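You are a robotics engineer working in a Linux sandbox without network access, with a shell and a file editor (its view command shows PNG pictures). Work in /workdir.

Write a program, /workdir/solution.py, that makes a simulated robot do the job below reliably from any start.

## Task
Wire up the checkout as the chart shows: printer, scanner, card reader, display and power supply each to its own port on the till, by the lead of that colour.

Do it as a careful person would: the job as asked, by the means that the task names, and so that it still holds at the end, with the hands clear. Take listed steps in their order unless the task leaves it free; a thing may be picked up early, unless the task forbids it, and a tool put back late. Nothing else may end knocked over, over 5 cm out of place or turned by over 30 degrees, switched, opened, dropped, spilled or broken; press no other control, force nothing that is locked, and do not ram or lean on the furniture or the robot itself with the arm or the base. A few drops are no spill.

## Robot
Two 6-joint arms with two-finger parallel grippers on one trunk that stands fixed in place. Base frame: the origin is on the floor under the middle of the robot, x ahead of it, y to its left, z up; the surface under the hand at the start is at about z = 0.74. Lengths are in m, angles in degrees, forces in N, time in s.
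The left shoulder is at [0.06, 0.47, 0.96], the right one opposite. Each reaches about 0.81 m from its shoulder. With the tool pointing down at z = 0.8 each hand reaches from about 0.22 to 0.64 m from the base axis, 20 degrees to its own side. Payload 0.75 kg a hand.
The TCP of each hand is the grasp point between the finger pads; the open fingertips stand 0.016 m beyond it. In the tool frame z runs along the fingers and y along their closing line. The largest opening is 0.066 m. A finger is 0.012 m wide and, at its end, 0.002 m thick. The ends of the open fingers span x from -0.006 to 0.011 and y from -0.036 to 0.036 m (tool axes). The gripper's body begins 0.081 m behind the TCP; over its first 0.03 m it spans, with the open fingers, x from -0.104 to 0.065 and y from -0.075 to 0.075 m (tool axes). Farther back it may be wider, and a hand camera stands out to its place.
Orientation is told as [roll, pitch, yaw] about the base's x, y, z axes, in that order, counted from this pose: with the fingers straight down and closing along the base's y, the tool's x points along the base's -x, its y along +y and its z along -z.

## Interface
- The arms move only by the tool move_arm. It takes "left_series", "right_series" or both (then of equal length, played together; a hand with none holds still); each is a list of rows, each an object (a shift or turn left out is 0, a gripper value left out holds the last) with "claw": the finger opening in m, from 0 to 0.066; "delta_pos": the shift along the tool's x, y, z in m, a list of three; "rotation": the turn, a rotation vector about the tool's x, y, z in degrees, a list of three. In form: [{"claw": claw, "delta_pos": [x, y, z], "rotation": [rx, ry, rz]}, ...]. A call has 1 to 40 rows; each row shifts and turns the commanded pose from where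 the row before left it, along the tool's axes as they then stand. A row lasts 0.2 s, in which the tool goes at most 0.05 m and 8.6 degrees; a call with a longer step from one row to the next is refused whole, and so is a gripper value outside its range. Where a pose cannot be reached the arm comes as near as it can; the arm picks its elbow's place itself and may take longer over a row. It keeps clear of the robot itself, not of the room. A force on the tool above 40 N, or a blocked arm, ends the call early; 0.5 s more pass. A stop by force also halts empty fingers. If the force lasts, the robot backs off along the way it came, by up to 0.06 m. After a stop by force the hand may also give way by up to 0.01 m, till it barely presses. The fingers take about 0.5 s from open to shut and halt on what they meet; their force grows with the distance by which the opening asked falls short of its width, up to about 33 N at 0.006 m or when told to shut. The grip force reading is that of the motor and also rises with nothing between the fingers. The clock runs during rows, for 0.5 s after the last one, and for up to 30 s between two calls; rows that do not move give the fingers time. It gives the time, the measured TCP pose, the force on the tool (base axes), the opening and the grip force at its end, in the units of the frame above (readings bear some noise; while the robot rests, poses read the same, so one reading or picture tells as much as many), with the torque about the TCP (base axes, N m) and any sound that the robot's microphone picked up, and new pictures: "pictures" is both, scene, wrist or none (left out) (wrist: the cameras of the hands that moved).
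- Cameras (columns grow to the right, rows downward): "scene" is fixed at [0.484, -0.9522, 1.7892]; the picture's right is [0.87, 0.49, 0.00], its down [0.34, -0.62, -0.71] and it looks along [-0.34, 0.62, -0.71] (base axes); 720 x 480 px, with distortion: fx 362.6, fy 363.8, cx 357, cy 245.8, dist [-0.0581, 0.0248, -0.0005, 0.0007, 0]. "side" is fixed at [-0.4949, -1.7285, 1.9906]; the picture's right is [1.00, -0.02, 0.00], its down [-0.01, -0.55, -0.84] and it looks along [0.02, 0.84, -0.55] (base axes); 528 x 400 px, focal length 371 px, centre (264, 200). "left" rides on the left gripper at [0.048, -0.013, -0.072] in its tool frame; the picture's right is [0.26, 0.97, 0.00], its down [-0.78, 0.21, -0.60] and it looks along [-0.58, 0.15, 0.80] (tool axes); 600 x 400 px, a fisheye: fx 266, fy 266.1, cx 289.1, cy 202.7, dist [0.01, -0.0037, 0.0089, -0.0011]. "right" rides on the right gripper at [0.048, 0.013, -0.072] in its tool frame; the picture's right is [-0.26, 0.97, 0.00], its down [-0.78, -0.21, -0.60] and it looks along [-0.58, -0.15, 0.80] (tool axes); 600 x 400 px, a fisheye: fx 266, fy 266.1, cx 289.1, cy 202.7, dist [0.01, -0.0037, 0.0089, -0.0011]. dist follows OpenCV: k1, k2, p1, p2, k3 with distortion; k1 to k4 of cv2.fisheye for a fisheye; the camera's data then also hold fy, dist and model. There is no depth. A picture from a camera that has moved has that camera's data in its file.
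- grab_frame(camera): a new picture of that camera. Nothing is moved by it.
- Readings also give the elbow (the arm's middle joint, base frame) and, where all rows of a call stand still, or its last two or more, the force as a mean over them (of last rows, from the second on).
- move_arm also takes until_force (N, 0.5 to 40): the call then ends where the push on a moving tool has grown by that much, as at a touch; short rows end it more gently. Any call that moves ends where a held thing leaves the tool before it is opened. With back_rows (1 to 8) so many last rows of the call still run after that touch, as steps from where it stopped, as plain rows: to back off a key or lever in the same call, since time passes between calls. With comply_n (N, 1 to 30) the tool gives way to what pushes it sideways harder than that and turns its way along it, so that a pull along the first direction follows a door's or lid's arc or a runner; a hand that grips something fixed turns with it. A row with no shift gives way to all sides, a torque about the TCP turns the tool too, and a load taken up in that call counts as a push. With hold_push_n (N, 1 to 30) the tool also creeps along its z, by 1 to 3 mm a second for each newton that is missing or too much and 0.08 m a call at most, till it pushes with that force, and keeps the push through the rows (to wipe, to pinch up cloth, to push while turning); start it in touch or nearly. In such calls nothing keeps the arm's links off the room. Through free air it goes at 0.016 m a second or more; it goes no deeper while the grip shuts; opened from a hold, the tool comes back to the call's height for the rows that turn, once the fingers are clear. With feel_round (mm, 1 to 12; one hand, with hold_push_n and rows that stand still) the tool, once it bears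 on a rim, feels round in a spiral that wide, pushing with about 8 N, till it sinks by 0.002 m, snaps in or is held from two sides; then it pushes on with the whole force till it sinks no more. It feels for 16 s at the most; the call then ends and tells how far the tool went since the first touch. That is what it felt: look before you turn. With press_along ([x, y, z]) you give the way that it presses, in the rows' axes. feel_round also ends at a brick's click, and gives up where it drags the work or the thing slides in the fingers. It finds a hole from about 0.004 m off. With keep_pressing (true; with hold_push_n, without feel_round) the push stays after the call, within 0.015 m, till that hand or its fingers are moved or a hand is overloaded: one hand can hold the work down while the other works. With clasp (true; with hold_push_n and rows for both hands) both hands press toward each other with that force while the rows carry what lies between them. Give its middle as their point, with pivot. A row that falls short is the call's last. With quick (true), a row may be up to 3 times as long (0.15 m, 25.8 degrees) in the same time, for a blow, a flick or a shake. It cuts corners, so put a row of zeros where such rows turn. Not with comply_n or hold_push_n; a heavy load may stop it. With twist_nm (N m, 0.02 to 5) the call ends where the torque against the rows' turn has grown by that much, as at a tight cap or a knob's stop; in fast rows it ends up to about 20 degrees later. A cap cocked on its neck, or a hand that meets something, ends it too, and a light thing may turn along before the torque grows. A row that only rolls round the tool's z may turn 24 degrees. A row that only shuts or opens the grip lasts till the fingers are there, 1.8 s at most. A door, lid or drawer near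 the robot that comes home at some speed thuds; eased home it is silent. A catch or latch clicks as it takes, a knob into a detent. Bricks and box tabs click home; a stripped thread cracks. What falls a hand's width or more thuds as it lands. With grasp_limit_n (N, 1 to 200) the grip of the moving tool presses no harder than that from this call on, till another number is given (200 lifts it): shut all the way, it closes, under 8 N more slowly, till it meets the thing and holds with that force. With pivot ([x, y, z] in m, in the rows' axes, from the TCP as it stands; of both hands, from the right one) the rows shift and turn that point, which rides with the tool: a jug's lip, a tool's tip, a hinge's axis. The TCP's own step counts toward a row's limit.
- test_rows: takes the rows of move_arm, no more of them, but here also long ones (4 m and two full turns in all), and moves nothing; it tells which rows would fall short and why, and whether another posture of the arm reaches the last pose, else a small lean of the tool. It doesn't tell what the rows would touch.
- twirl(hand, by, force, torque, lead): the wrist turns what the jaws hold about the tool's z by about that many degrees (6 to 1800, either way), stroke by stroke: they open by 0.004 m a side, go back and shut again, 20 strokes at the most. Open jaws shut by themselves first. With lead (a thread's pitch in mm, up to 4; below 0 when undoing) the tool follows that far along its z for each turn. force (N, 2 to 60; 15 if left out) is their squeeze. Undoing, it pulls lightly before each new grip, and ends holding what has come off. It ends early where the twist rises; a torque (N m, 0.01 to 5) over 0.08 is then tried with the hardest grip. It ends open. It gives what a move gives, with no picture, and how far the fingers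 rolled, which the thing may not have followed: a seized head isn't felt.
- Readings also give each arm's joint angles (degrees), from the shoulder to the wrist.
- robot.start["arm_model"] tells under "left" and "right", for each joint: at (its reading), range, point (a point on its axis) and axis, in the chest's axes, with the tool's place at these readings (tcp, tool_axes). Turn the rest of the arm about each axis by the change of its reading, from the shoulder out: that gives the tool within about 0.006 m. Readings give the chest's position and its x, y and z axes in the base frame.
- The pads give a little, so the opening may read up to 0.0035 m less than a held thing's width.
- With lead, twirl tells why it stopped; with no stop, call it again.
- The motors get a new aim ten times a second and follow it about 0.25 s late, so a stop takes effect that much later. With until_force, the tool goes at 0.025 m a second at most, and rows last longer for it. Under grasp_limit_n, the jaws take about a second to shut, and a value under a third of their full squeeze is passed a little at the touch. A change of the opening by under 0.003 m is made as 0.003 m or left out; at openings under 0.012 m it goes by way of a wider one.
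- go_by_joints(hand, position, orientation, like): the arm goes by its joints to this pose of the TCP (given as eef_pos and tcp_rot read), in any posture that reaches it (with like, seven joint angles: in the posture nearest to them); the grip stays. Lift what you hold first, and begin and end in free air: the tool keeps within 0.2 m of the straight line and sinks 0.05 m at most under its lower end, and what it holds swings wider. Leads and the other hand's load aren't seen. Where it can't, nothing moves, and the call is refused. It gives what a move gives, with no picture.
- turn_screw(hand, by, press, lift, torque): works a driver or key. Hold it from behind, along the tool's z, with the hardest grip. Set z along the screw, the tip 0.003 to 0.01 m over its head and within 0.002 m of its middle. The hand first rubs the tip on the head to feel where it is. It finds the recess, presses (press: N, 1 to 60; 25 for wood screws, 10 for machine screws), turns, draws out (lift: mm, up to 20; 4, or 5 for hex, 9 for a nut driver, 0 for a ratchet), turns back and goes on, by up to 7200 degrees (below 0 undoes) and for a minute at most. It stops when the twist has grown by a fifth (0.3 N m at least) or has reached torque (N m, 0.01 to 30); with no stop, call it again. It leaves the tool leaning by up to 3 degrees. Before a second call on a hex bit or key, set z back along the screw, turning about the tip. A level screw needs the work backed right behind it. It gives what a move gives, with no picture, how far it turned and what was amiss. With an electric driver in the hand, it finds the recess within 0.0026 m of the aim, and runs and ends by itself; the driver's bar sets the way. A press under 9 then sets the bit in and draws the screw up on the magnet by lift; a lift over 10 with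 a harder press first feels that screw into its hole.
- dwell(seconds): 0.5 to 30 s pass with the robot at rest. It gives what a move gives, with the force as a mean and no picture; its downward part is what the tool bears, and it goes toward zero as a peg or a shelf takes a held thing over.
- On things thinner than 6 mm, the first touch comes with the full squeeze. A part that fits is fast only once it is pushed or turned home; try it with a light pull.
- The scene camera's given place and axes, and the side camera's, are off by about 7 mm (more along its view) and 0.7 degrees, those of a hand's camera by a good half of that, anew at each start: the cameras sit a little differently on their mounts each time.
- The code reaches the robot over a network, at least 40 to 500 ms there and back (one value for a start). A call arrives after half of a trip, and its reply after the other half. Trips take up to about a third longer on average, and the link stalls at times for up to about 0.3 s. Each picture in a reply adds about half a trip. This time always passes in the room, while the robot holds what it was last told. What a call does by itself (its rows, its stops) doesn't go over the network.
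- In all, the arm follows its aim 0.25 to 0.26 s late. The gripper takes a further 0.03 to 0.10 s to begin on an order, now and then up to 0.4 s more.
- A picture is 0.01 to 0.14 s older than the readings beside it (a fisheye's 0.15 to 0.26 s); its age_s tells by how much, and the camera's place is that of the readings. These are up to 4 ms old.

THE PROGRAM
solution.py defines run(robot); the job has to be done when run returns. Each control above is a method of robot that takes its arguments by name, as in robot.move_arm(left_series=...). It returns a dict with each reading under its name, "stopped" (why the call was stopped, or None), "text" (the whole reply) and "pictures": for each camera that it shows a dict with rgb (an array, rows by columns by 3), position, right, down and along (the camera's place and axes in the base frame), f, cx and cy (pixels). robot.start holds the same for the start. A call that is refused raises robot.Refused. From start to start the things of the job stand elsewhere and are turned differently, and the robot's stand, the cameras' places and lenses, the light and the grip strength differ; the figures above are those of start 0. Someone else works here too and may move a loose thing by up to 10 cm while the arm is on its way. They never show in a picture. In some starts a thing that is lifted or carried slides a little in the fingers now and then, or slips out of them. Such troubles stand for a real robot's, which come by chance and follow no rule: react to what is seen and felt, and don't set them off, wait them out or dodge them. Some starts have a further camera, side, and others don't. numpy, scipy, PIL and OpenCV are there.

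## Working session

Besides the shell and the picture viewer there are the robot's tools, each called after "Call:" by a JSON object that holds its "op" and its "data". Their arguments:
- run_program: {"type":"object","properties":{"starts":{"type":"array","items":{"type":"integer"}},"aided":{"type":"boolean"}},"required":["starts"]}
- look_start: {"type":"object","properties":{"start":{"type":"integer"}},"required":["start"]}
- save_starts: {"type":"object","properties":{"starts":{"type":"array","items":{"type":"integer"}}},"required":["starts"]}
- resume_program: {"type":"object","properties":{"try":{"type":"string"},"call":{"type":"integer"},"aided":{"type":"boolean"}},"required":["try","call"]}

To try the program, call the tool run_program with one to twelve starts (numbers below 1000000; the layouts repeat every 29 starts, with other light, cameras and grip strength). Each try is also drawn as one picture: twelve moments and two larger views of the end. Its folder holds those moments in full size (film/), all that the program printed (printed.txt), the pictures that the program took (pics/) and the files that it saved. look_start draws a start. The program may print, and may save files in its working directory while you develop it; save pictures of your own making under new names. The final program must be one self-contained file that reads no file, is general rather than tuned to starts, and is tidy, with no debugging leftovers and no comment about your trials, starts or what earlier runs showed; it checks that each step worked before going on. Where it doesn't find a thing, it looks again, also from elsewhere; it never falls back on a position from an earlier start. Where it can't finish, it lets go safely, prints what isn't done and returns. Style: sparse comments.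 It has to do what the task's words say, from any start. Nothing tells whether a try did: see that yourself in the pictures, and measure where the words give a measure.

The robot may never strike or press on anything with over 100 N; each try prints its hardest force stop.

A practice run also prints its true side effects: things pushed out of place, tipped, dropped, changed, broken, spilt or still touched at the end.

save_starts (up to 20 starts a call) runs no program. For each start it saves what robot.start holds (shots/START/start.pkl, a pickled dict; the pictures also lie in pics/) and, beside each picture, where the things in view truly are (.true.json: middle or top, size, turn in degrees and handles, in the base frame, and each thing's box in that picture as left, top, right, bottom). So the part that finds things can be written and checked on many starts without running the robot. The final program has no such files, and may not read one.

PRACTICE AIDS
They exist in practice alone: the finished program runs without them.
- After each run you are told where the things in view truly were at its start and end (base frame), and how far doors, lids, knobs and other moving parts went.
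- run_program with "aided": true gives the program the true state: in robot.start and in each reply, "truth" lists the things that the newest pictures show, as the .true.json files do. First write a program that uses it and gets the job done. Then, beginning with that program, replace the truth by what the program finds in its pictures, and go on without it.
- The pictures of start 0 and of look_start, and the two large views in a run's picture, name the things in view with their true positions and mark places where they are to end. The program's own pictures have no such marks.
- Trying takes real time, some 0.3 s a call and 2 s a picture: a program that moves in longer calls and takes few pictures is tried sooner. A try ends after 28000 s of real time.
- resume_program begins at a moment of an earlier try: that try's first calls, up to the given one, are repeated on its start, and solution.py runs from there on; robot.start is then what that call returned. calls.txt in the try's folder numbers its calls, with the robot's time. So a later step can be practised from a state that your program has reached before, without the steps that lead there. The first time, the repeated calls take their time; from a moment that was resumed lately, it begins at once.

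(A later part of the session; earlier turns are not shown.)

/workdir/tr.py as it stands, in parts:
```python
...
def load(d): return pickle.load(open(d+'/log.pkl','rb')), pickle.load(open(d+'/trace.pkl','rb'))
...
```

```bash
cd /workdir && cat p2.py; echo ------; cat p3.py; python - <<'EOF'
import pickle
L=pickle.load(open('/workdir/runs/020_start77/log.pkl','rb'))
T=pickle.load(open('/workdir/runs/020_start77/trace.pkl','rb'))
for t in T:
    if t[:2]==('view','stuck'): print([x for x in L[t[3]][2]['truth'] if 'yellow plug' in x['name']]); break
EOF
```

```text
import pickle,sys,glob,numpy as np
from core import *
rows=[]
def true_row(r):
    x=min((.395,.445,.495,.545),key=lambda v:abs(v-r[0,3])); y=round((r[1,3]+.01)/.05)*.05-.01
    return shift(x,y,.74)
for d in sorted(sum((glob.glob(a) for a in sys.argv[1:]),[])):
    T=pickle.load(open(d+'/trace.pkl','rb')); L=pickle.load(open(d+'/log.pkl','rb')); cur=[]; cal=[t for t in T if t[0]=='cal'][0]; row=true_row(cal[1])
    for t in T:
        if t[0]=='plan': k=t[1]; arm=t[3][0]
        if t[0]=='replan': arm=t[2][0]; pitch=t[1][0]
        if t[0]=='view' and t[1]=='hand': h=t
        if t[0]=='align': al=t
        if t[0]=='step' and t[1]=='p': cur.append((t[5][0],*t[4]))
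        if t[0]=='seated' or (t[0]=='view' and t[1]=='stuck'):
            c=np.array(cur); cur=[]
            if not len(c): continue
            sh=PLUGS[SOCKET_LEAD[k]]; mount=cal[2][h[2]=='right'][2]
            est=h[4]@inv(mount)@twist(al[1]*UNIT)@h[7]
            ec=apply(est,[(sh.nose-sh.length-sh.relief)/2,0,0])
            tr=[q for q in L[h[3]][2]['truth'] if q['name']==sh.colour+' plug' and np.linalg.norm(apply(inv(row),q['centre'])-ec)<.02]
            if not tr: continue
            q=tr[0]; e=(apply(inv(row),q['centre'])-ec)*1000
            dip=-np.arcsin(est[2,0])/DEG
            at=lambda f: np.interp(f,c[:,0],c[:,1])
            tight=sh.nose/MM-6
            stall=c[-1,0]>17.5 and at(18)<tight+1.0 and at(18)-at(9)<1
            rows.append((stall,k,d[-3:],arm,pitch,t[0]=='seated',e,dip,q['tilt']-90,heading(est),wrap((q['yaw']+180)%180-90) if 0 else (q['yaw']+90+90)%180-90,c,h[8]))
np.set_printoptions(precision=1,suppress=True)
for stall,k,d,arm,pitch,ok,e,dip,tilt,hd,yaw,c,H in rows:
    if stall or not ok: print(k,d,arm,pitch,ok,'err',e,f'dip {dip:.1f} true {tilt} yaw {hd:.1f} true {yaw} H{H:.0f} z0 {c[0,3]:.1f} zend {c[-1,3]:.1f} y0 {c[0,2]:.1f} {c[-1,2]:.1f}')
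for col in PLUGS:
  R=[r for r in rows if SOCKET_LEAD[r[1]]==col and not r[0] and r[5]]
  E=np.array([[*r[6],r[7],r[8],r[9],r[10],r[11][0,3],r[11][-1,3],r[11][0,2],r[11][-1,2]] for r in R]); print(col,len(R),E.mean(0),E.std(0))
------
import pickle,sys,glob,numpy as np
from core import *
from collections import defaultdict
np.set_printoptions(precision=1,suppress=True,linewidth=200,floatmode='fixed')
D=defaultdict(list)
for d in sorted(sum((glob.glob(a) for a in sys.argv[1:]),[])):
    T=pickle.load(open(d+'/trace.pkl','rb')); cur=[]
    for t in T:
        if t[0]=='plan': k=t[1]; arm=t[3][0]
        if t[0]=='replan': arm=t[2][0]
        if t[0]=='step' and t[1] in 'aep': cur.append((t[1],t[4]))
        if t[0]=='seated' or (t[0]=='view' and t[1]=='stuck'):
            s=''.join(c[0] for c in cur); j=s.find('eee')
            if j>0 and len(s)>j+6 and max(abs(c[1][1]) for c in cur[j:])<3: D[k,arm].append([c[1] for c in cur[j-2:j+7]])
            cur=[]
for key in sorted(D):
    A=np.array(D[key]); print(key,len(A))
    for j,n in enumerate('xyz'): print('   ',n,A[:,:,j].mean(0),'sd',A[:,:,j].std(0))
[{'name': 'yellow plug', 'centre': [0.473, -0.005, 0.78], 'size': [0.021, 0.011, 0.049], 'yaw': -89.0, 'tilt': 91, 'foot_top_z': [0.773, 0.786]}, {'name': 'yellow plug', 'centre': [0.366, 0.138, 0.745], 'size': [0.021, 0.011, 0.049], 'yaw': -98.0, 'tilt': 90, 'foot_top_z': [0.74, 0.751]}]
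```

```bash
cd /workdir && python p2.py 'runs/018*' 'runs/020*'
```

```text
2 100 l -40 True err [ 1.3 -0.2 -1.2] dip 0.4 true -1 yaw 0.3 true 1.0 H18 z0 -1.0 zend 0.8 y0 -1.2 0.7
2 101 l -30 True err [ 0.2 -0.5 -0.8] dip 0.1 true 0 yaw 0.1 true 1.0 H20 z0 -1.1 zend 0.4 y0 -0.9 1.3
5 102 l -30 True err [0.1 0.2 0.1] dip 0.0 true 1 yaw 0.1 true 0.0 H22 z0 -0.5 zend -0.1 y0 -0.8 -0.8
2 103 l -30 False err [-0.7 -1.1  0.5] dip 0.1 true 2 yaw 0.1 true -2.0 H12 z0 -0.2 zend 9.2 y0 -1.0 0.3
2 103 l -30 False err [-17.5   0.2   4.7] dip 12.2 true -51 yaw 0.2 true 0.0 H6 z0 -0.1 zend 0.0 y0 3.7 5.2
2 103 l -30 False err [-17.8  -0.2   1.1] dip -0.1 true -39 yaw -0.2 true 0.0 H4 z0 -0.3 zend -1.9 y0 2.3 2.4
2 103 l -30 False err [-18.8  -0.5   1.5] dip 0.7 true -42 yaw 0.0 true 0.0 H5 z0 0.8 zend 0.9 y0 1.9 2.5
5 111 l -35 True err [ 0.5 -0.3 -0.1] dip 0.9 true 0 yaw -0.0 true -1.0 H19 z0 -0.6 zend 1.8 y0 -1.3 -0.1
1 t93 l -20 True err [-0.3 -0.   0. ] dip -0.1 true 0 yaw 0.1 true 1.0 H20 z0 -1.3 zend 1.4 y0 -1.0 0.5
2 t93 l -10 True err [ 0.4 -0.5 -0.7] dip 2.0 true -1 yaw -0.0 true 0.0 H19 z0 -0.3 zend 0.6 y0 -0.5 0.3
1 t97 l -25 True err [-0.8  0.5 -0.1] dip -0.5 true 0 yaw 0.3 true 2.0 H19 z0 -0.0 zend 0.9 y0 -0.5 -1.0
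2 t97 l -25 True err [-1.1 -0.5  0. ] dip 2.1 true -1 yaw 0.1 true 0.0 H14 z0 -0.1 zend 1.7 y0 0.3 -1.3
5 t98 r -10 False err [-0.9  0.1  0.8] dip -0.7 true -1 yaw -0.3 true -1.0 H26 z0 -0.4 zend -0.7 y0 1.5 2.4
5 t98 r -10 False err [-0.4 -0.6  1.2] dip 1.0 true -2 yaw 0.1 true 0.0 H25 z0 -0.7 zend -1.2 y0 1.3 2.4
8 t98 r -25 True err [ 0.   0.1 -0.4] dip 0.5 true -1 yaw -0.1 true -1.0 H21 z0 -1.3 zend -0.2 y0 0.8 0.9
5 t99 l -35 False err [-0.7 -0.5 -1.4] dip 0.4 true 0 yaw 0.2 true 1.0 H17 z0 -3.6 zend 0.3 y0 -1.2 -1.5
5 t99 l -35 False err [ 0.2  0.3 -0.2] dip 0.1 true 0 yaw -0.2 true 0.0 H19 z0 -0.9 zend -1.1 y0 -0.7 -1.0
5 116 l -35 False err [-0.3 -0.6 -0.4] dip 0.2 true -1 yaw 0.1 true 0.0 H23 z0 -0.8 zend -0.5 y0 -1.1 -1.8
3 116 l -10 False err [ 0.2 -0.1 -0. ] dip 0.8 true -1 yaw 0.0 true 1.0 H19 z0 0.3 zend -0.2 y0 -1.6 -1.6
3 116 l -10 False err [ 0.8 -0.2 -1.1] dip 0.2 true 1 yaw -0.0 true 0.0 H20 z0 0.1 zend 2.3 y0 -1.7 -2.1
4 121 r -25 False err [ 0.5  0.  -0.4] dip 0.2 true 1 yaw 0.2 true 1.0 H25 z0 -0.1 zend 0.5 y0 0.5 2.0
4 121 r -25 False err [0.1 0.1 0.3] dip 0.1 true 1 yaw -0.2 true -1.0 H23 z0 0.0 zend 0.6 y0 0.8 2.2
0 121 l -10 False err [ 0.8  0.3 -0.9] dip 1.6 true 0 yaw 0.2 true 0.0 H24 z0 0.1 zend 0.3 y0 -0.5 0.2
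2 121 l -30 False err [ 0.2 -0.7 -0.5] dip -0.1 true 0 yaw -0.1 true 0.0 H20 z0 0.2 zend -0.2 y0 -0.7 1.0
0 128 l -20 False err [ 0.6 -0.2 -0.4] dip 0.4 true 0 yaw 0.2 true 0.0 H17 z0 0.2 zend 0.2 y0 -0.7 0.1
2 128 l -20 False err [ 0.3 -0.2 -0.6] dip -1.9 true 3 yaw 0.3 true 1.0 H17 z0 0.7 zend 0.7 y0 -1.0 -0.5
5 t75 l -25 False err [-0.3 -0.8  0.1] dip -0.0 true 2 yaw 0.0 true -1.0 H22 z0 -0.6 zend -0.9 y0 -1.6 -1.2
5 t75 l -25 False err [-0.4 -0.1  0.1] dip -0.5 true 2 yaw 0.1 true -1.0 H22 z0 -0.0 zend 2.0 y0 -1.2 0.1
1 t75 l -20 False err [ 0.2  0.1 -0.4] dip 0.1 true 0 yaw 0.0 true 1.0 H22 z0 0.2 zend -0.0 y0 -0.1 0.1
5 t76 l -30 False err [-0.4  0.4 -1.3] dip 0.4 true -1 yaw 0.3 true 1.0 H17 z0 -1.1 zend -1.1 y0 -1.9 -0.7
0 t76 l -10 True err [ 1.   0.4 -1. ] dip -0.1 true 1 yaw -0.1 true 0.0 H21 z0 -0.4 zend 2.1 y0 -0.5 0.2
5 t77 l -25 False err [-0.9  0.3 -0.4] dip 0.0 true 2 yaw 0.1 true 1.0 H17 z0 0.4 zend 0.5 y0 -0.6 -0.2
5 t77 l -25 False err [-0.3  0.4 -0.1] dip 0.2 true 1 yaw -0.1 true 1.0 H21 z0 1.3 zend 0.8 y0 -1.2 -0.1
5 t77 l -25 False err [-0.8 -0.1  0.1] dip 0.2 true 0 yaw 0.2 true 1.0 H21 z0 -1.3 zend -0.8 y0 -2.1 -0.5
0 t77 l -15 False err [ 1.  -0.3 -0.2] dip -0.1 true 0 yaw 0.2 true 0.0 H19 z0 0.0 zend 0.2 y0 -1.0 -0.1
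5 t78 l -20 False err [-0.5 -0.2 -0.1] dip -0.3 true 1 yaw 0.0 true 1.0 H19 z0 0.1 zend 1.2 y0 -2.1 -1.0
2 t78 l -30 True err [-0.1 -0.4 -0.1] dip 0.4 true -1 yaw 0.0 true 0.0 H19 z0 0.4 zend 1.5 y0 -0.2 0.5
2 t88 l -30 False err [-0.6 -0.8 -0. ] dip 0.2 true 0 yaw 0.1 true 0.0 H17 z0 -0.7 zend -0.8 y0 -1.7 -1.6
2 t88 l -30 False err [ 0.6 -0.8 -1.1] dip 0.0 true 0 yaw 0.2 true -1.0 H19 z0 0.4 zend 2.6 y0 -0.8 -0.5
5 t91 l -35 False err [-0.2 -0.4 -0.3] dip 0.0 true 0 yaw 0.2 true -1.0 H24 z0 0.5 zend 0.2 y0 -1.4 -1.4
2 t91 l -25 False err [ 0.4  0.1 -0.8] dip 0.7 true -1 yaw 0.2 true 0.0 H19 z0 -0.1 zend -0.2 y0 -2.3 -2.1
grey 40 [ 0.3 -0.2 -0.5 -0.  -0.1  0.   0.1  0.2  0.5 -0.5 -0. ] [0.6 0.4 0.4 0.6 0.8 0.1 0.5 0.5 0.5 0.5 0.5]
red 44 [-0.1 -0.3 -0.2  0.1 -0.2  0.1  0.6  0.   0.2 -0.8  0.1] [0.5 0.4 0.4 0.9 0.9 0.1 0.6 0.4 0.4 0.5 0.7]
blue 45 [ 0.3 -0.3 -0.4 -0.1  1.2 -0.   0.2 -0.3 -0.   0.2  0.4] [0.4 0.3 0.5 0.7 1.1 0.2 0.5 0.6 0.5 0.4 0.7]
yellow 43 [-0.5 -0.3 -0.1  0.1  0.5 -0.  -0.  -0.3  0.   0.3  0.1] [0.4 0.3 0.4 0.8 1.2 0.2 0.5 0.4 0.6 1.1 0.8]
black 48 [-0.2 -0.2 -0.5  0.1  0.6  0.  -1.4 -0.   0.2  0.2  0.4] [0.5 0.3 0.4 0.7 1.  0.1 9.9 0.4 0.5 0.3 0.6]
```

```bash
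cd /workdir && ls && wc -l src/*.py
```

```text
__pycache__
aid.py
an11.py
an13.py
an13b.py
an13c.py
an9.py
arm1.py
arm2.py
arm3.py
arm4.py
arm5.py
ba.py
ba2.py
ba3.pkl
ba3.py
ba_views.pkl
base.py
bd1.py
bd2.py
bd3.py
bias.py
build.sh
bx.py
c1.py
cal_finger.py
cal_mask.py
cl.py
close.pkl
close2.pkl
core.py
e1.py
e2.py
ed.py
ev.pkl
ev.py
ev2.py
ev3.py
evv.py
fs.py
g1.py
g10.py
g11.py
g12.py
g13.py
g14.py
g2.py
g3.py
g4.py
g5.py
g6.py
g7.py
g8.py
g9.py
geo.py
gp.py
h1.py
h2.py
h3.py
h4.py
h5.py
h6.py
h7.py
h8.py
hand2.pkl
hv.py
hv2.py
i1.py
i2.py
i3.py
i4.py
k1.py
k2.py
k3.py
kin.py
lag1.py
lag2.py
lag3.py
lay.py
lay2.py
lay3.py
lk.py
m1.py
m2.pkl
m2.py
m3.py
m4.py
m5.py
m6.py
m7.py
mont.py
mos.py
mos2.py
mos3.py
mos4.py
mos5.py
mounts.pkl
od.py
oo.py
p1.py
p2.py
p3.py
p4.py
pics
pk.py
pl1.py
pl2.py
pl3.py
plate.pkl
plot.py
poses.pkl
rc.py
rec.py
rl.py
row.py
rowS.npy
runs
s1.py
s2.py
s3.py
sba.py
sba2.py
scenes.pkl
shots
sk1.py
sk2.py
sk3.py
sk4.py
solution.py
src
src_v1
src_v2
src_v3
src_v4
src_v5
src_v6
src_v7
st.py
start0
t1.py
te.py
te2.py
te3.py
tp.py
tr.py
ts.py
tt.py
tune.py
tx.py
v
vis.py
vw.py
x1.py
x2.py
x3.py
x4.py
x5.py
x6.py
x7.py
xlib.py
  154 src/a_geom.py
  124 src/b_view.py
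  126 src/c_row.py
  220 src/c_zplug.py
  254 src/d_arm.py
  218 src/d_find.py
  293 src/e_plan.py
  562 src/f_job.py
 1951 total
```

```bash
cd /workdir && cat src/f_job.py
```

```text
# ---- The job ----

# The sockets in turn. Of two loose plugs, the one that lies farther in the given direction is taken first.
NEAR, FAR = (1, -0.3), (-1, 0)
ORDER = [(6, NEAR), (9, NEAR), (7, NEAR), (4, NEAR), (5, FAR), (8, NEAR), (1, NEAR), (3, NEAR), (0, NEAR), (2, NEAR)]
LOOKOUTS = [(-0.09, -0.42), (-0.2, -0.3), (-0.09, -0.14), (-0.2, 0), (-0.09, 0.14), (-0.2, 0.3), (-0.09, 0.44)]
# The heights (mm) to aim a plug at in turn, the pushes (N), and the length (mm) over which a plug fits tightly.
HEIGHTS, PUSHES, STROKE = (0.2, 1, -0.6, 0.2), (2, 4, 6, 9, 12, 15, 18, 21, 24, 27, 30, 32, 32, 32), 6


def tip_of(arm):
    return arm.held @ shift(arm.shape.nose)


class Job:
    def __init__(self, robot):
        self.sounds, self.table, self.random = [], Table(), np.random.default_rng(0)
        self.arms = [Arm(robot, 'left', 1, self.sounds), Arm(robot, 'right', -1, self.sounds)]
        self.sightings, self.seated, self.entered, self.at_work = [], set(), set(), set()
        self.failures, self.handled = np.zeros(len(SOCKET_Y)), set()
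        self.turn_to(0)

    # -- Getting ready --

    def in_base(self, arm, x, y, z, pitch=0):
        """A pose given in the base frame, with y toward the arm's own side."""
        return inv(arm.row) @ hand_pose((x, y * arm.side, z), pitch)

    def park(self, arm):
        if arm in self.at_work:
            arm.travel(self.in_base(arm, 0.3, 0.4, 0.98))
            self.at_work.remove(arm)

    def call_up(self, arm):
        for other in self.arms:
            if other is not arm:
                self.park(other)
        self.at_work.add(arm)

    def measure_mount(self, arm):
        for y in (0.3, 0.2, 0.4):
            arm.move(self.in_base(arm, 0.33, y, 0.96, 10), claw=0.066)
            wide = arm.look()
            arm.grip(0.02)
            mount, quality = fit_mount([wide, arm.look()], arm.mount)
            TRACE.append(('mount', arm.name, quality))  # dev
            if quality > 0.4:
                arm.mount = mount
                return arm.grip(0.066)
        raise Trouble(f'the {arm.name} camera does not show the fingers clearly')

    def sight(self, view, camera):
        """Adds a picture of the row to the calibration."""
        camera, information, met, sought = track_row(view, camera, np.array([10.0] * 3 + [2] * 3), (5, 3, 3, 2))
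        TRACE.append(('sight', view.arm.name, met, sought))  # dev
        if met < max(0.75 * sought, 30):
            return False
        view.camera = camera
        doubt = np.linalg.inv(information + 1e-3 * np.eye(6)) + np.diag([0.3] * 3 + [0.06] * 3) ** 2
        self.sightings.append((view, np.linalg.cholesky(np.linalg.inv(doubt)).T))
        calibrate(self.arms, self.sightings)
        return True

    def survey(self, arm):
        self.call_up(arm)
        for x, y in ((0.37, 0.06), (0.33, 0.0), (0.33, 0.14), (0.3, 0.07)):
            arm.move(self.in_base(arm, x, y, 0.92, -45))
            view = arm.look()
            camera = lock_row(view)
            if camera is not None and self.sight(view, camera):
                break
        else:
            raise Trouble('the till is not in sight')
        for y, z, pitch, yaw in ((0.15, 0.18, -45, 0), (0.27, 0.18, -45, 0), (0.2, 0.19, 0, 0), (0.15, 0.16, -25, -60),
                                 (0.03, 0.16, -25, 45)):
            pose = hand_pose((-0.14, y * arm.side, z), pitch, yaw * arm.side)
            if arm.ease(pose) > 0:
                arm.move(pose)
                view = arm.look()
                self.sight(view, search_row(view, view.camera, (9, 12, 9)))

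    def prepare(self):
        for arm in self.arms:
            arm.jump(self.in_base(arm, 0.33, 0.3, 0.98))
        for arm in self.arms:
            self.measure_mount(arm)
        for arm in self.arms:
            self.survey(arm)
        TRACE.append(('cal', self.arms[0].row, [(a.zeros, a.flange, a.mount) for a in self.arms]))  # dev

    # -- Looking for plugs --

    def solids(self):
        """The devices and the seated plugs, which hide the table."""
        boxes = [box_planes((x + 0.06, y, 0), (0.06, half, height)) for x, y, half, height in DEVICES]
        return boxes + [box_planes((-0.02, SOCKET_Y[k], SOCKET_Z), (0.024, 0.014, 0.01)) for k in self.seated]

    def scan(self, arm):
        ground = Ground(arm.look(), self.solids())
        self.table.update(ground)
        return ground

    def look_down(self, x, y, z=0.2):
        """Scans the table around x, y with the arm that is at work, if it gets there easily."""
        pose = hand_pose((x, y, z))
        arm = max(self.arms, key=lambda arm: min(margins(arm.joints_for(pose))[0], 0.8) + 0.5 * (arm in self.at_work))
        self.call_up(arm)
        arm.travel(arm.eased(arm.spelled(pose), 0.066), claw=0.066)
        ground = self.scan(arm)
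        note('down', ground.view, y)  # dev

    def loose(self, colour, quality):
        count = 2 - sum(SOCKET_LEAD[k] == colour for k in self.seated)
        plugs = [plug.pose for plug in self.table.plugs[colour] if plug.quality > quality]
        return plugs[:count], count

    def find(self, colour):
        """The loose plugs of a lead: where they were last seen, else from all around."""
        looked = []
        lead = self.table.leads[colour].clip(0.5, None) - 0.5
        last = [plug.pose[1, 3] for plug in self.table.plugs[colour]] + [np.sum(lead * PLACES[..., 1]) / (lead.sum() + 1e-9)]
        lookouts = sorted(LOOKOUTS, key=lambda at: -abs(at[1] - last[0]))
        while True:
            for plug in self.loose(colour, DOUBTFUL)[0]:
                if all(np.linalg.norm(plug[:2, 3] - at) > 0.05 for at in looked):
                    looked.append(plug[:2, 3])
                    x, y, _ = apply(plug, (-0.02, 0, 0))
                    self.look_down(np.clip(x - 0.01, -0.24, -0.075), min(y, 0.52), 0.14)
                    break
            else:
                plugs, count = self.loose(colour, CLEAR)
                if len(plugs) == count:
                    return plugs
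                if not lookouts:
                    return self.loose(colour, DOUBTFUL)[0]
                self.look_down(*lookouts.pop())

    def look_in_hand(self, arm):
        """Measures how the plug sits in the fingers, and gives the picture."""
        view = arm.look()
        arm.held, showing = fit_held(view, arm.shape, arm.held)
        note('hand', view, arm.shape.colour, arm.held, showing)  # dev
        return view

    def look_in_socket(self, arm, socket):
        """How deep (mm) a plug's tip is in a socket; None if it is empty."""
        self.call_up(arm)
        arm.travel(arm.eased(arm.spelled(hand_pose((-0.06, SOCKET_Y[socket], 0.11), -25)), 0.066), claw=0.066)
        view = arm.look()
        self.align(arm, view, (6, 6, 6))
        arm.trim = np.eye(4)
        gap, showing = fit_in_socket(view, socket)
        note('check', view, socket, gap, showing, hole_contrast(view, socket))  # dev
        return PLUGS[SOCKET_LEAD[socket]].nose / MM - gap if showing - hole_contrast(view, socket) > 0.18 else None

    def align(self, arm, view, span=None):
        """Corrects the arm's readings by the sockets in this picture."""
        plugs = [(PLUGS[SOCKET_LEAD[k]], inv(view.camera) @ seat(k)) for k in self.seated]
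        if arm.shape:
            plugs.append((arm.shape, inv(arm.mount) @ arm.held))

        def hidden(points):
            return np.any([blocked(shape.whole, inv(pose)[:3, 3], points @ pose[:3, :3]) for shape, pose in plugs], 0)

        camera = search_row(view, view.camera, span) if span else view.camera
        camera, _, met, sought = track_row(view, camera, np.array([1.5] * 3 + [0.3] * 3), (4, 3, 2), hidden)
        TRACE.append(('align', untwist(inv(view.camera @ inv(arm.mount)) @ camera @ inv(arm.mount)) / UNIT, met, sought))  # dev
        if met > 0.65 * sought:
            arm.trim = arm.trim @ arm.mount @ inv(view.camera) @ camera @ inv(arm.mount)
            view.camera = camera

    # -- Handling plugs --

    def come_above(self, plan, height, *openings):
        arm, goal = plan.hold.arm, grasp_pose(plan.shape, plan.pose, plan.hold, height)
        self.call_up(arm)
        narrow = breadth(plan.shape, skew(plan.shape, plan.pose, plan.hold)) + 0.01
        claw = next((opening for opening in openings if arm.clearance(goal, opening) > 4 * MM), narrow)
        if height > 0.05:
            arm.travel(goal, claw=claw)
        else:
            if arm.clearance(goal, arm.opening) < 0.01:
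                arm.grip(claw)
            arm.move(goal, claw=claw)

    def find_again(self, plan):
        """The plan with the thing's pose as the hand above it shows it."""
        shape, colour = plan.shape, self.colour
        self.table.forget(plan.pose)
        ground = self.scan(plan.hold.arm)
        note('hover', ground.view, shape.colour, plan.pose)  # dev
        poses = [plug.pose for plug in self.table.plugs[colour]]
        if shape is CABLE:
            poses = [lying(CABLE, *place, heading(plan.pose) + (degrees - heading(plan.pose) + 90) % 180 - 90)
                     for place, degrees in zip(*self.table.strands(colour))]
        gaps = [np.linalg.norm((pose - plan.pose)[:2, 3]) / 0.02 + abs(wrap(heading(pose) - heading(plan.pose))) / 50
                for pose in poses]
        if min(gaps, default=1) >= 1:
            raise Trouble(f'the {colour} lead does not lie as it was seen')
        return plan._replace(pose=poses[np.argmin(gaps)])

    def inspect(self, plan):
        """The plan with the plug's pose as a close picture shows it."""
        self.come_above(plan, 0.025, 0.042)
        view = plan.hold.arm.look()
        pose, showing = examine(view, plan.shape, plan.pose)
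        note('close', view, plan.shape.colour, pose, showing)  # dev
        if showing < 0.25:
            self.table.doubt(plan.shape.colour, plan.pose)
            raise Trouble(f'the {plan.shape.colour} plug does not show between the fingers')
        return plan._replace(pose=pose)

    def take_aim(self, planner, plan):
        """Brings the hand close above the thing, and adapts the plan to how it truly lies."""
        self.come_above(plan, 0.06, 0.066, 0.045)
        plan = self.find_again(plan)
        if plan.shape is CABLE:
            self.come_above(plan, 0.025, 0.042)
            return self.find_again(plan)
        plan = self.inspect(plan)
        before, plan = plan, planner.for_plug(plan.pose)
        if not plan.hold:
            raise Trouble(f'the {self.colour} plug cannot be taken as it lies')
        TRACE.append(('replan', plan.hold[1:], plan.hold.arm.name, plan.merit, plan.pose, plan.route and plan.route[-1]))  # dev
        old, new = before.hold, plan.hold
        if (old.arm, old.turn) != (new.arm, new.turn):
            self.come_above(before, 0.07)
            self.come_above(plan, 0.06, 0.045)
        elif abs(old.lean - new.lean) < 8 and abs(old.pitch - new.pitch) < 12:
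            return plan
        return self.inspect(plan)

    def pick(self, planner, plan):
        """Takes hold of a thing. Where it is crowded, the finger goes down close along its side."""
        shape, pose, hold, arm = plan.shape, plan.pose, plan.hold, plan.hold.arm
        crowded = planner.crowding(shape, pose, hold.along) > 0.12
        left, right = np.where(crowded, 1.2, 4.5 if abs(hold.lean) > 8 else 6) * MM
        aside = shift(*squared(pose, hold)[:3, 1] * (left - right) / 2)
        goal = aside @ grasp_pose(shape, pose, hold)
        arm.move(aside @ grasp_pose(shape, pose, hold, 0.018), 0.008)
        arm.grip(max(breadth(shape, skew(shape, pose, hold)) + left + right, 0.012))
        for stage in [aside @ grasp_pose(shape, pose, hold, 0.005)] * int(crowded.any()) + [goal]:
            arm.move(stage, 0.006)
            TRACE.append(('grasp', untwist(inv(stage) @ arm.pose()) / UNIT, crowded.any(), crowded))  # dev
            if (arm.pose() - stage)[2, 3] > (0.008 if shape is CABLE and stage is goal else 0.005):
                raise Trouble(f'the fingers do not get down beside the {self.colour} lead')
        arm.grip(0)
        arm.shape, arm.held = shape, held_pose(shape, pose, hold)
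        self.check_grip(arm, plan.route is None)
        self.table.forget(pose)
        self.handled.add(self.colour)
        if shape is not CABLE and planner.covered(pose) and arm.ease(back := shift(*-0.03 * pose[:2, 0], 3 * MM) @ goal) > 0:
            TRACE.append(('info', 'back'))  # dev
            arm.move(goal := arm.eased(arm.spelled(back)), 0.01)
        arm.move(shift(z=0.06) @ goal, 0.015)
        self.check_grip(arm, plan.route is None)

    def check_grip(self, arm, by_sides=True):
        shape = arm.shape
        least, most = 2 * shape.half_width - 2.5 * MM, 2 * shape.half_width + 0.5 * MM
        if shape is CABLE:
            least = 0.8 * MM
        elif shape.round or not by_sides:
            least, most = 2 * min(shape.half) - 2.5 * MM, 2 * np.hypot(*shape.half[1:])
        TRACE.append(('opening', arm.opening, 2 * shape.half_width))  # dev
        if not least < arm.opening < most:
            raise Trouble(f'the fingers do not hold the {self.colour} lead as they should')

    def let_go(self, arm):
        arm.grip(min(arm.opening + 0.01, 0.066))
        pose = arm.pose()
        arm.shape, arm.trim = None, np.eye(4)
        arm.move(shift(*-0.015 * pose[:3, 2]) @ shift(z=0.045) @ arm.pose(), 0.015)

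    def lay_down(self, arm, route):
        for pose in route[:-1]:
            arm.travel(pose, 0.02)
            if arm.shape is CABLE: note('haul', arm.look())  # dev
        self.check_grip(arm, False)
        arm.move(route[-1], 0.012)
        if distance(arm.pose(), route[-1]) > 0.02:
            raise Trouble(f'the {self.colour} lead does not get to its place')
        if arm.shape is CABLE:
            self.table.plugs[self.colour].clear()
            self.table.leads[self.colour][:] = 0
        self.table.expect(self.colour, route[-2] @ arm.held)
        self.let_go(arm)

    def aim(self, arm, socket, x, z=0):
        """The hand's pose with the plug's tip at x and z (mm) from the middle of the socket's mouth."""
        return shift(x * MM, 0, z * MM) @ seat(socket) @ inv(tip_of(arm))

    def offset(self, arm, socket):
        return (inv(seat(socket)) @ arm.pose() @ tip_of(arm))[:3, 3] / MM

    def strayed(self, arm, socket):
        """How far (mm) the hand has left the way that the plug can take in the socket."""
        depth, y, z = self.offset(arm, socket)
        return np.linalg.norm([max(depth - arm.shape.nose / MM, 0), y, z])

    def approach(self, arm, socket, z):
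        """Brings the tip into the mouth in small steps, which teach each joint the lead that it needs."""
        way = arm.joints_for(self.aim(arm, socket, 0)) - arm.joints_for(self.aim(arm, socket, -10))
        arm.lead = arm.sag(arm.q)[1] * np.clip(way / (0.2 * DEG), -1, 1)
        for allowed in (0.9, 1.1, np.inf):
            arm.move(self.aim(arm, socket, -22, z), 0.006)
            for x in (-18, -15, -12, -9, -6, -3):
                arm.advance(self.aim(arm, socket, x, z), tip_of(arm))
                miss = np.hypot(*self.offset(arm, socket)[1:] - [0, z])
                arm.learn(self.aim(arm, socket, x, z), 0.5 * (x > -18))
                step('a', arm, self.offset(arm, socket))  # dev
                if x == -9 and allowed < 1:
                    self.align(arm, self.look_in_hand(arm))
            if miss < allowed:
                break
        self.entered.add(socket)
        for x in (-1, 1, 3):
            arm.advance(self.aim(arm, socket, x, z), tip_of(arm))
            step('e', arm, self.offset(arm, socket))  # dev

    def press(self, arm, socket, z, patient):
        """Pushes ever harder while keeping the hand in line, and gives up at a jam. Tells whether the plug snapped home."""
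        tight, side, depths = arm.shape.nose / MM - STROKE, np.zeros(2), {}
        heard = len(self.sounds)
        with suppress(Trouble):
            for force in PUSHES:
                depth, *off = self.offset(arm, socket) - [0, 0, z]
                depths[force] = depth
                missed = force > 15 and depth < tight - 1.2
                jammed = force > 21 and depth < min(tight + 1.3, depths[12] + 1) and not patient
                if missed or jammed or self.strayed(arm, socket) > 4 or 'snap' in self.sounds[heard:]:
                    break
                if force > 9:
                    side = np.clip(side - 0.7 * np.array(off), -5, 5)
                used = arm.advance(self.aim(arm, socket, depth + 0.5, z), tip_of(arm), np.r_[force, side])
                step('p', arm, self.offset(arm, socket), used, 0, self.sounds[heard:])  # dev
        arm.relax()
        return 'snap' in self.sounds[heard:]

    def withdraw(self, arm, socket):
        """Draws the plug out of the mouth with a moderate pull. Tells whether it came."""
        for force in range(0, 19, 3):
            depth = self.offset(arm, socket)[0]
            if depth < -0.5:
                return True
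            arm.advance(self.aim(arm, socket, depth - 3), tip_of(arm), (-force, 0, 0))
            step('w', arm, self.offset(arm, socket))  # dev
        arm.relax()
        return False

    def take_in_socket(self, arm, socket, depth, pitch):
        """Takes a fresh hold on a plug that sticks in its socket."""
        shape = PLUGS[self.colour]
        depth = np.clip(depth, shape.nose / MM - STROKE, shape.nose / MM)
        arm.grip(2 * shape.half_width + 0.01)
        arm.shape, arm.held = shape, held_pose(shape, lying(shape, 0, 0, 0), Hold(arm, pitch, along=-2 * MM))
        arm.move(self.aim(arm, socket, depth - 6), 0.006)
        arm.move(self.aim(arm, socket, depth), 0.002)
        arm.grip(0)
        self.check_grip(arm)
        self.align(arm, self.look_in_hand(arm))

    def push_home(self, arm, socket, z, patient):
        """Seats the plug and lets it go, or else draws it out again. Tells whether it is seated."""
        for _ in range(3):
            if self.press(arm, socket, z, patient):
                TRACE.append(('seated', socket))  # dev
                self.note_seated(self.seated | {socket})
                self.let_go(arm)
                return True
            note('stuck', arm.look(), arm.shape.colour, arm.held)  # dev
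            slid = self.strayed(arm, socket) > 6
            if self.withdraw(arm, socket):
                if slid:
                    raise Trouble(f'the {self.colour} plug has shifted in the fingers')
                return False
            self.take_in_socket(arm, socket, self.offset(arm, socket)[0], hand_angles(arm.pose())[0])
            z, patient = 0, True
        self.let_go(arm)
        raise Trouble(f'the {self.colour} plug sticks halfway')

    def insert(self, arm, socket):
        for attempt, z in enumerate(HEIGHTS):
            arm.move(self.aim(arm, socket, -90), 0.02)
            if arm.astray:
                arm.jump(self.aim(arm, socket, -90))
            self.check_grip(arm)
            self.look_in_hand(arm)
            home = self.aim(arm, socket, arm.shape.nose / MM)
            if arm.ease(home) < -0.4 or arm.clearance(home, 0.02) < -1 * MM:
                raise Trouble(f'the {self.colour} plug has shifted in the fingers')
            arm.move(self.aim(arm, socket, -28), 0.015)
            view = arm.look()
            note('row', view)  # dev
            self.align(arm, view, (6, 6, 6))
            self.approach(arm, socket, z)
            if self.push_home(arm, socket, z, attempt > 1):
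                return
        raise Trouble(f'the {self.colour} plug does not go in')

    def note_seated(self, sockets):
        self.seated = sockets
        for arm in self.arms:
            arm.obstacles = np.vstack([DEVICES] + [(-0.042, SOCKET_Y[k], 0.011, SOCKET_Z + 0.007) for k in sockets])
            arm.wary = bool(sockets)

    def recover(self, arm):
        """Lays down what the hand holds and brings it into free air."""
        arm.relax()
        if arm.shape is not None:
            pose, (pitch, yaw, _) = arm.pose(), hand_angles(arm.pose())
            if pose[2, 3] > 0.03 and arm.opening > 1 * MM:
                spot = hand_pose((np.clip(pose[0, 3], -0.18, -0.12), pose[1, 3], 0.022), pitch, yaw)
                arm.move(shift(spot[0, 3] - pose[0, 3]) @ pose, 0.015)
                arm.move(spot, 0.012)
            self.table.expect(self.colour, arm.pose() @ arm.held)
            self.let_go(arm)
        pose = arm.pose()
        if pose[2, 3] < 0.06:
            arm.move(shift(*-0.03 * pose[:3, 2]) @ pose, 0.015)
        pose[2, 3] = max(pose[2, 3], 0.14)
        arm.travel(arm.eased(arm.spelled(pose), arm.opening))

    # -- The sockets in turn --

    def planner(self, socket, other_end=None):
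        return Planner(self.arms, self.table, socket, other_end, self.random, min(0.15 * self.failures[socket], 0.6))

    def plan_haul(self, socket, plugs, wanted_y):
        end = np.mean([middle_of(PLUGS[self.colour], plug)[:2] for plug in plugs], 0)
        x, y = end - LEG * unit(np.mean([plug[:2, 0] for plug in plugs], 0))
        self.look_down(np.clip(x, -0.24, -0.075), np.clip(y, -0.5, 0.5), 0.14)
        planner = self.planner(socket)
        return planner, planner.haul(end, wanted_y)

    def choose(self, socket, direction):
        """The next step toward filling a socket, and its planner."""
        shape, failures = PLUGS[self.colour], self.failures[socket]
        plugs = sorted(self.find(self.colour), key=lambda plug: -plug[:2, 3] @ direction)
        ends = [np.array([-0.02, SOCKET_Y[k]]) for k in self.seated if SOCKET_LEAD[k] == self.colour]
        choices = []
        for plug in plugs or [None]:
            others = ends + [middle_of(shape, other)[:2] for other in plugs if other is not plug] + [None]
            planner = self.planner(socket, others[0])
            plan = NO_PLAN if plug is None else planner.for_plug(plug)
            second = bool(choices and self.colour not in self.handled) and (2.2 if plugs[0][0, 3] < BRINK else 0.7)
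            choices.append((plan.merit - second + planner.chance(), planner, plan, plug))
        worth, planner, plan, _ = max(choices, key=lambda choice: choice[0])
        if worth < -1.5 or failures % 4 == 3:
            _, other, _, plug = choices[self.random.integers(len(choices))]
            other, way = (other, NO_PLAN) if ends or len(plugs) < 2 else self.plan_haul(socket, plugs, SOCKET_Y[socket])
            way = way if way.hold else other.tug(plug)
            planner, plan = (other, way) if way.hold else (planner, plan)
        return planner, plan

    def carry_out(self, socket, planner, plan):
        if not plan.hold:
            raise Trouble(f'no loose {self.colour} plug is in reach')
        TRACE.append(('plan', socket, plan.hold[1:], plan.hold.arm.name, plan.merit, plan.pose, plan.shape.colour, plan.route and plan.route[-1], len(LOG), plan.route))  # dev
        plan = self.take_aim(planner, plan)
        self.pick(planner, plan)
        if plan.route:
            self.lay_down(plan.hold.arm, plan.route)
        else:
            plan.hold.arm.travel(self.aim(plan.hold.arm, socket, -90, 20), 0.025)
            self.insert(plan.hold.arm, socket)

    def work_on(self, socket, direction):
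        """Takes one plug a step further: into the socket, or to where it can be taken to the socket."""
        if socket in self.entered and (hold := self.planner(socket).best_taker()):
            depth = self.look_in_socket(hold.arm, socket)
            if depth is None:
                self.entered.remove(socket)
            else:
                self.take_in_socket(hold.arm, socket, depth, hold.pitch)
                if not self.push_home(hold.arm, socket, 0, True):
                    self.insert(hold.arm, socket)
        if socket not in self.seated:
            self.carry_out(socket, *self.choose(socket, direction))
        return socket in self.seated

    def review(self, socket):
        """A seated plug counts as loose again if it is gone, or stands out after one was heard to pop."""
        depth = self.look_in_socket(self.arms[int(SOCKET_Y[socket] < 0)], socket)
        if depth is None or 'pop' in self.sounds and depth < PLUGS[self.colour].nose / MM - 4:
            self.note_seated(self.seated - {socket})
            TRACE.append(('info', 'unseated', socket))  # dev
        return True

    def put_aside(self, socket):
        """The lead that is wired last is taken out of the others' way, to beyond its own socket."""
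        plugs = self.find(self.colour)
        if not plugs or min(plug[1, 3] for plug in plugs) > 0.15:
            return True
        self.carry_out(socket, *self.plan_haul(socket, plugs, 0.5))
        return False

    def repeat(self, times, step, *arguments):
        """Takes a step till it tells that it is done; after any trouble, the hands are freed first."""
        for _ in range(times):
            if LOG[-1][2]['time_s'] > LIMIT and step in (self.work_on, self.put_aside): return  # dev
            try:
                if step(*arguments) is not False:
                    return
            except Trouble as trouble:
                TRACE.append(('trouble', 0, str(trouble)))  # dev
                self.failures[self.socket] += 1
                self.free_hands()

    def turn_to(self, socket):
        self.socket, self.colour = socket, SOCKET_LEAD[socket]

    def free_hands(self):
        for arm in self.at_work:
            for _ in range(3):
                with suppress(Trouble):
                    self.recover(arm)
                    break

    def order(self):
        """The sockets in turn. If the first lead touches the second near the table's edge, it must not push that over."""
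        first, second = (self.table.strands(SOCKET_LEAD[ORDER[k][0]])[0] for k in (0, 2))
        touching = (np.linalg.norm(first[:, None] - second, axis=-1) < 0.03).any(1) & (first[:, 0] < BRINK + 0.03)
        return ORDER[2:4] + ORDER[:2] + ORDER[4:] if touching.sum() > 50 else ORDER

    def wire(self):
        for x, y in LOOKOUTS:
            self.repeat(2, self.look_down, x, y)
        self.repeat(6, self.put_aside, 0)
        self.failures[:] = 0
        self.handled.clear()
        for x, y in LOOKOUTS[::-1]:
            self.repeat(2, self.look_down, x, y)
        order = self.order()
        TRACE.append(('info', 'order', order[0][0]))  # dev
        for times in (6, 4, 4, 4):
            for socket, direction in order:
                self.turn_to(socket)
                self.repeat(times * (socket not in self.seated), self.work_on, socket, direction)
            for socket in sorted(self.seated):
                self.turn_to(socket)
                self.repeat(2, self.review, socket)
            if len(self.seated) == len(SOCKET_Y):
                break


def run(robot):
    job = Job(robot)
    try:
        job.prepare()
        job.wire()
    except Trouble as trouble:
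        print(f'Stopped: {trouble}.')
        job.free_hands()
    for x, y in LOOKOUTS:  # dev
        job.repeat(1, job.look_down, x, y)  # dev
    for arm in job.arms:
        job.repeat(3, job.park, arm)
    for socket in sorted(set(range(len(SOCKET_Y))) - job.seated):
        print(f'Not done: the {SOCKET_LEAD[socket]} lead is not plugged into the {SOCKET_NAME[socket]}.')
```

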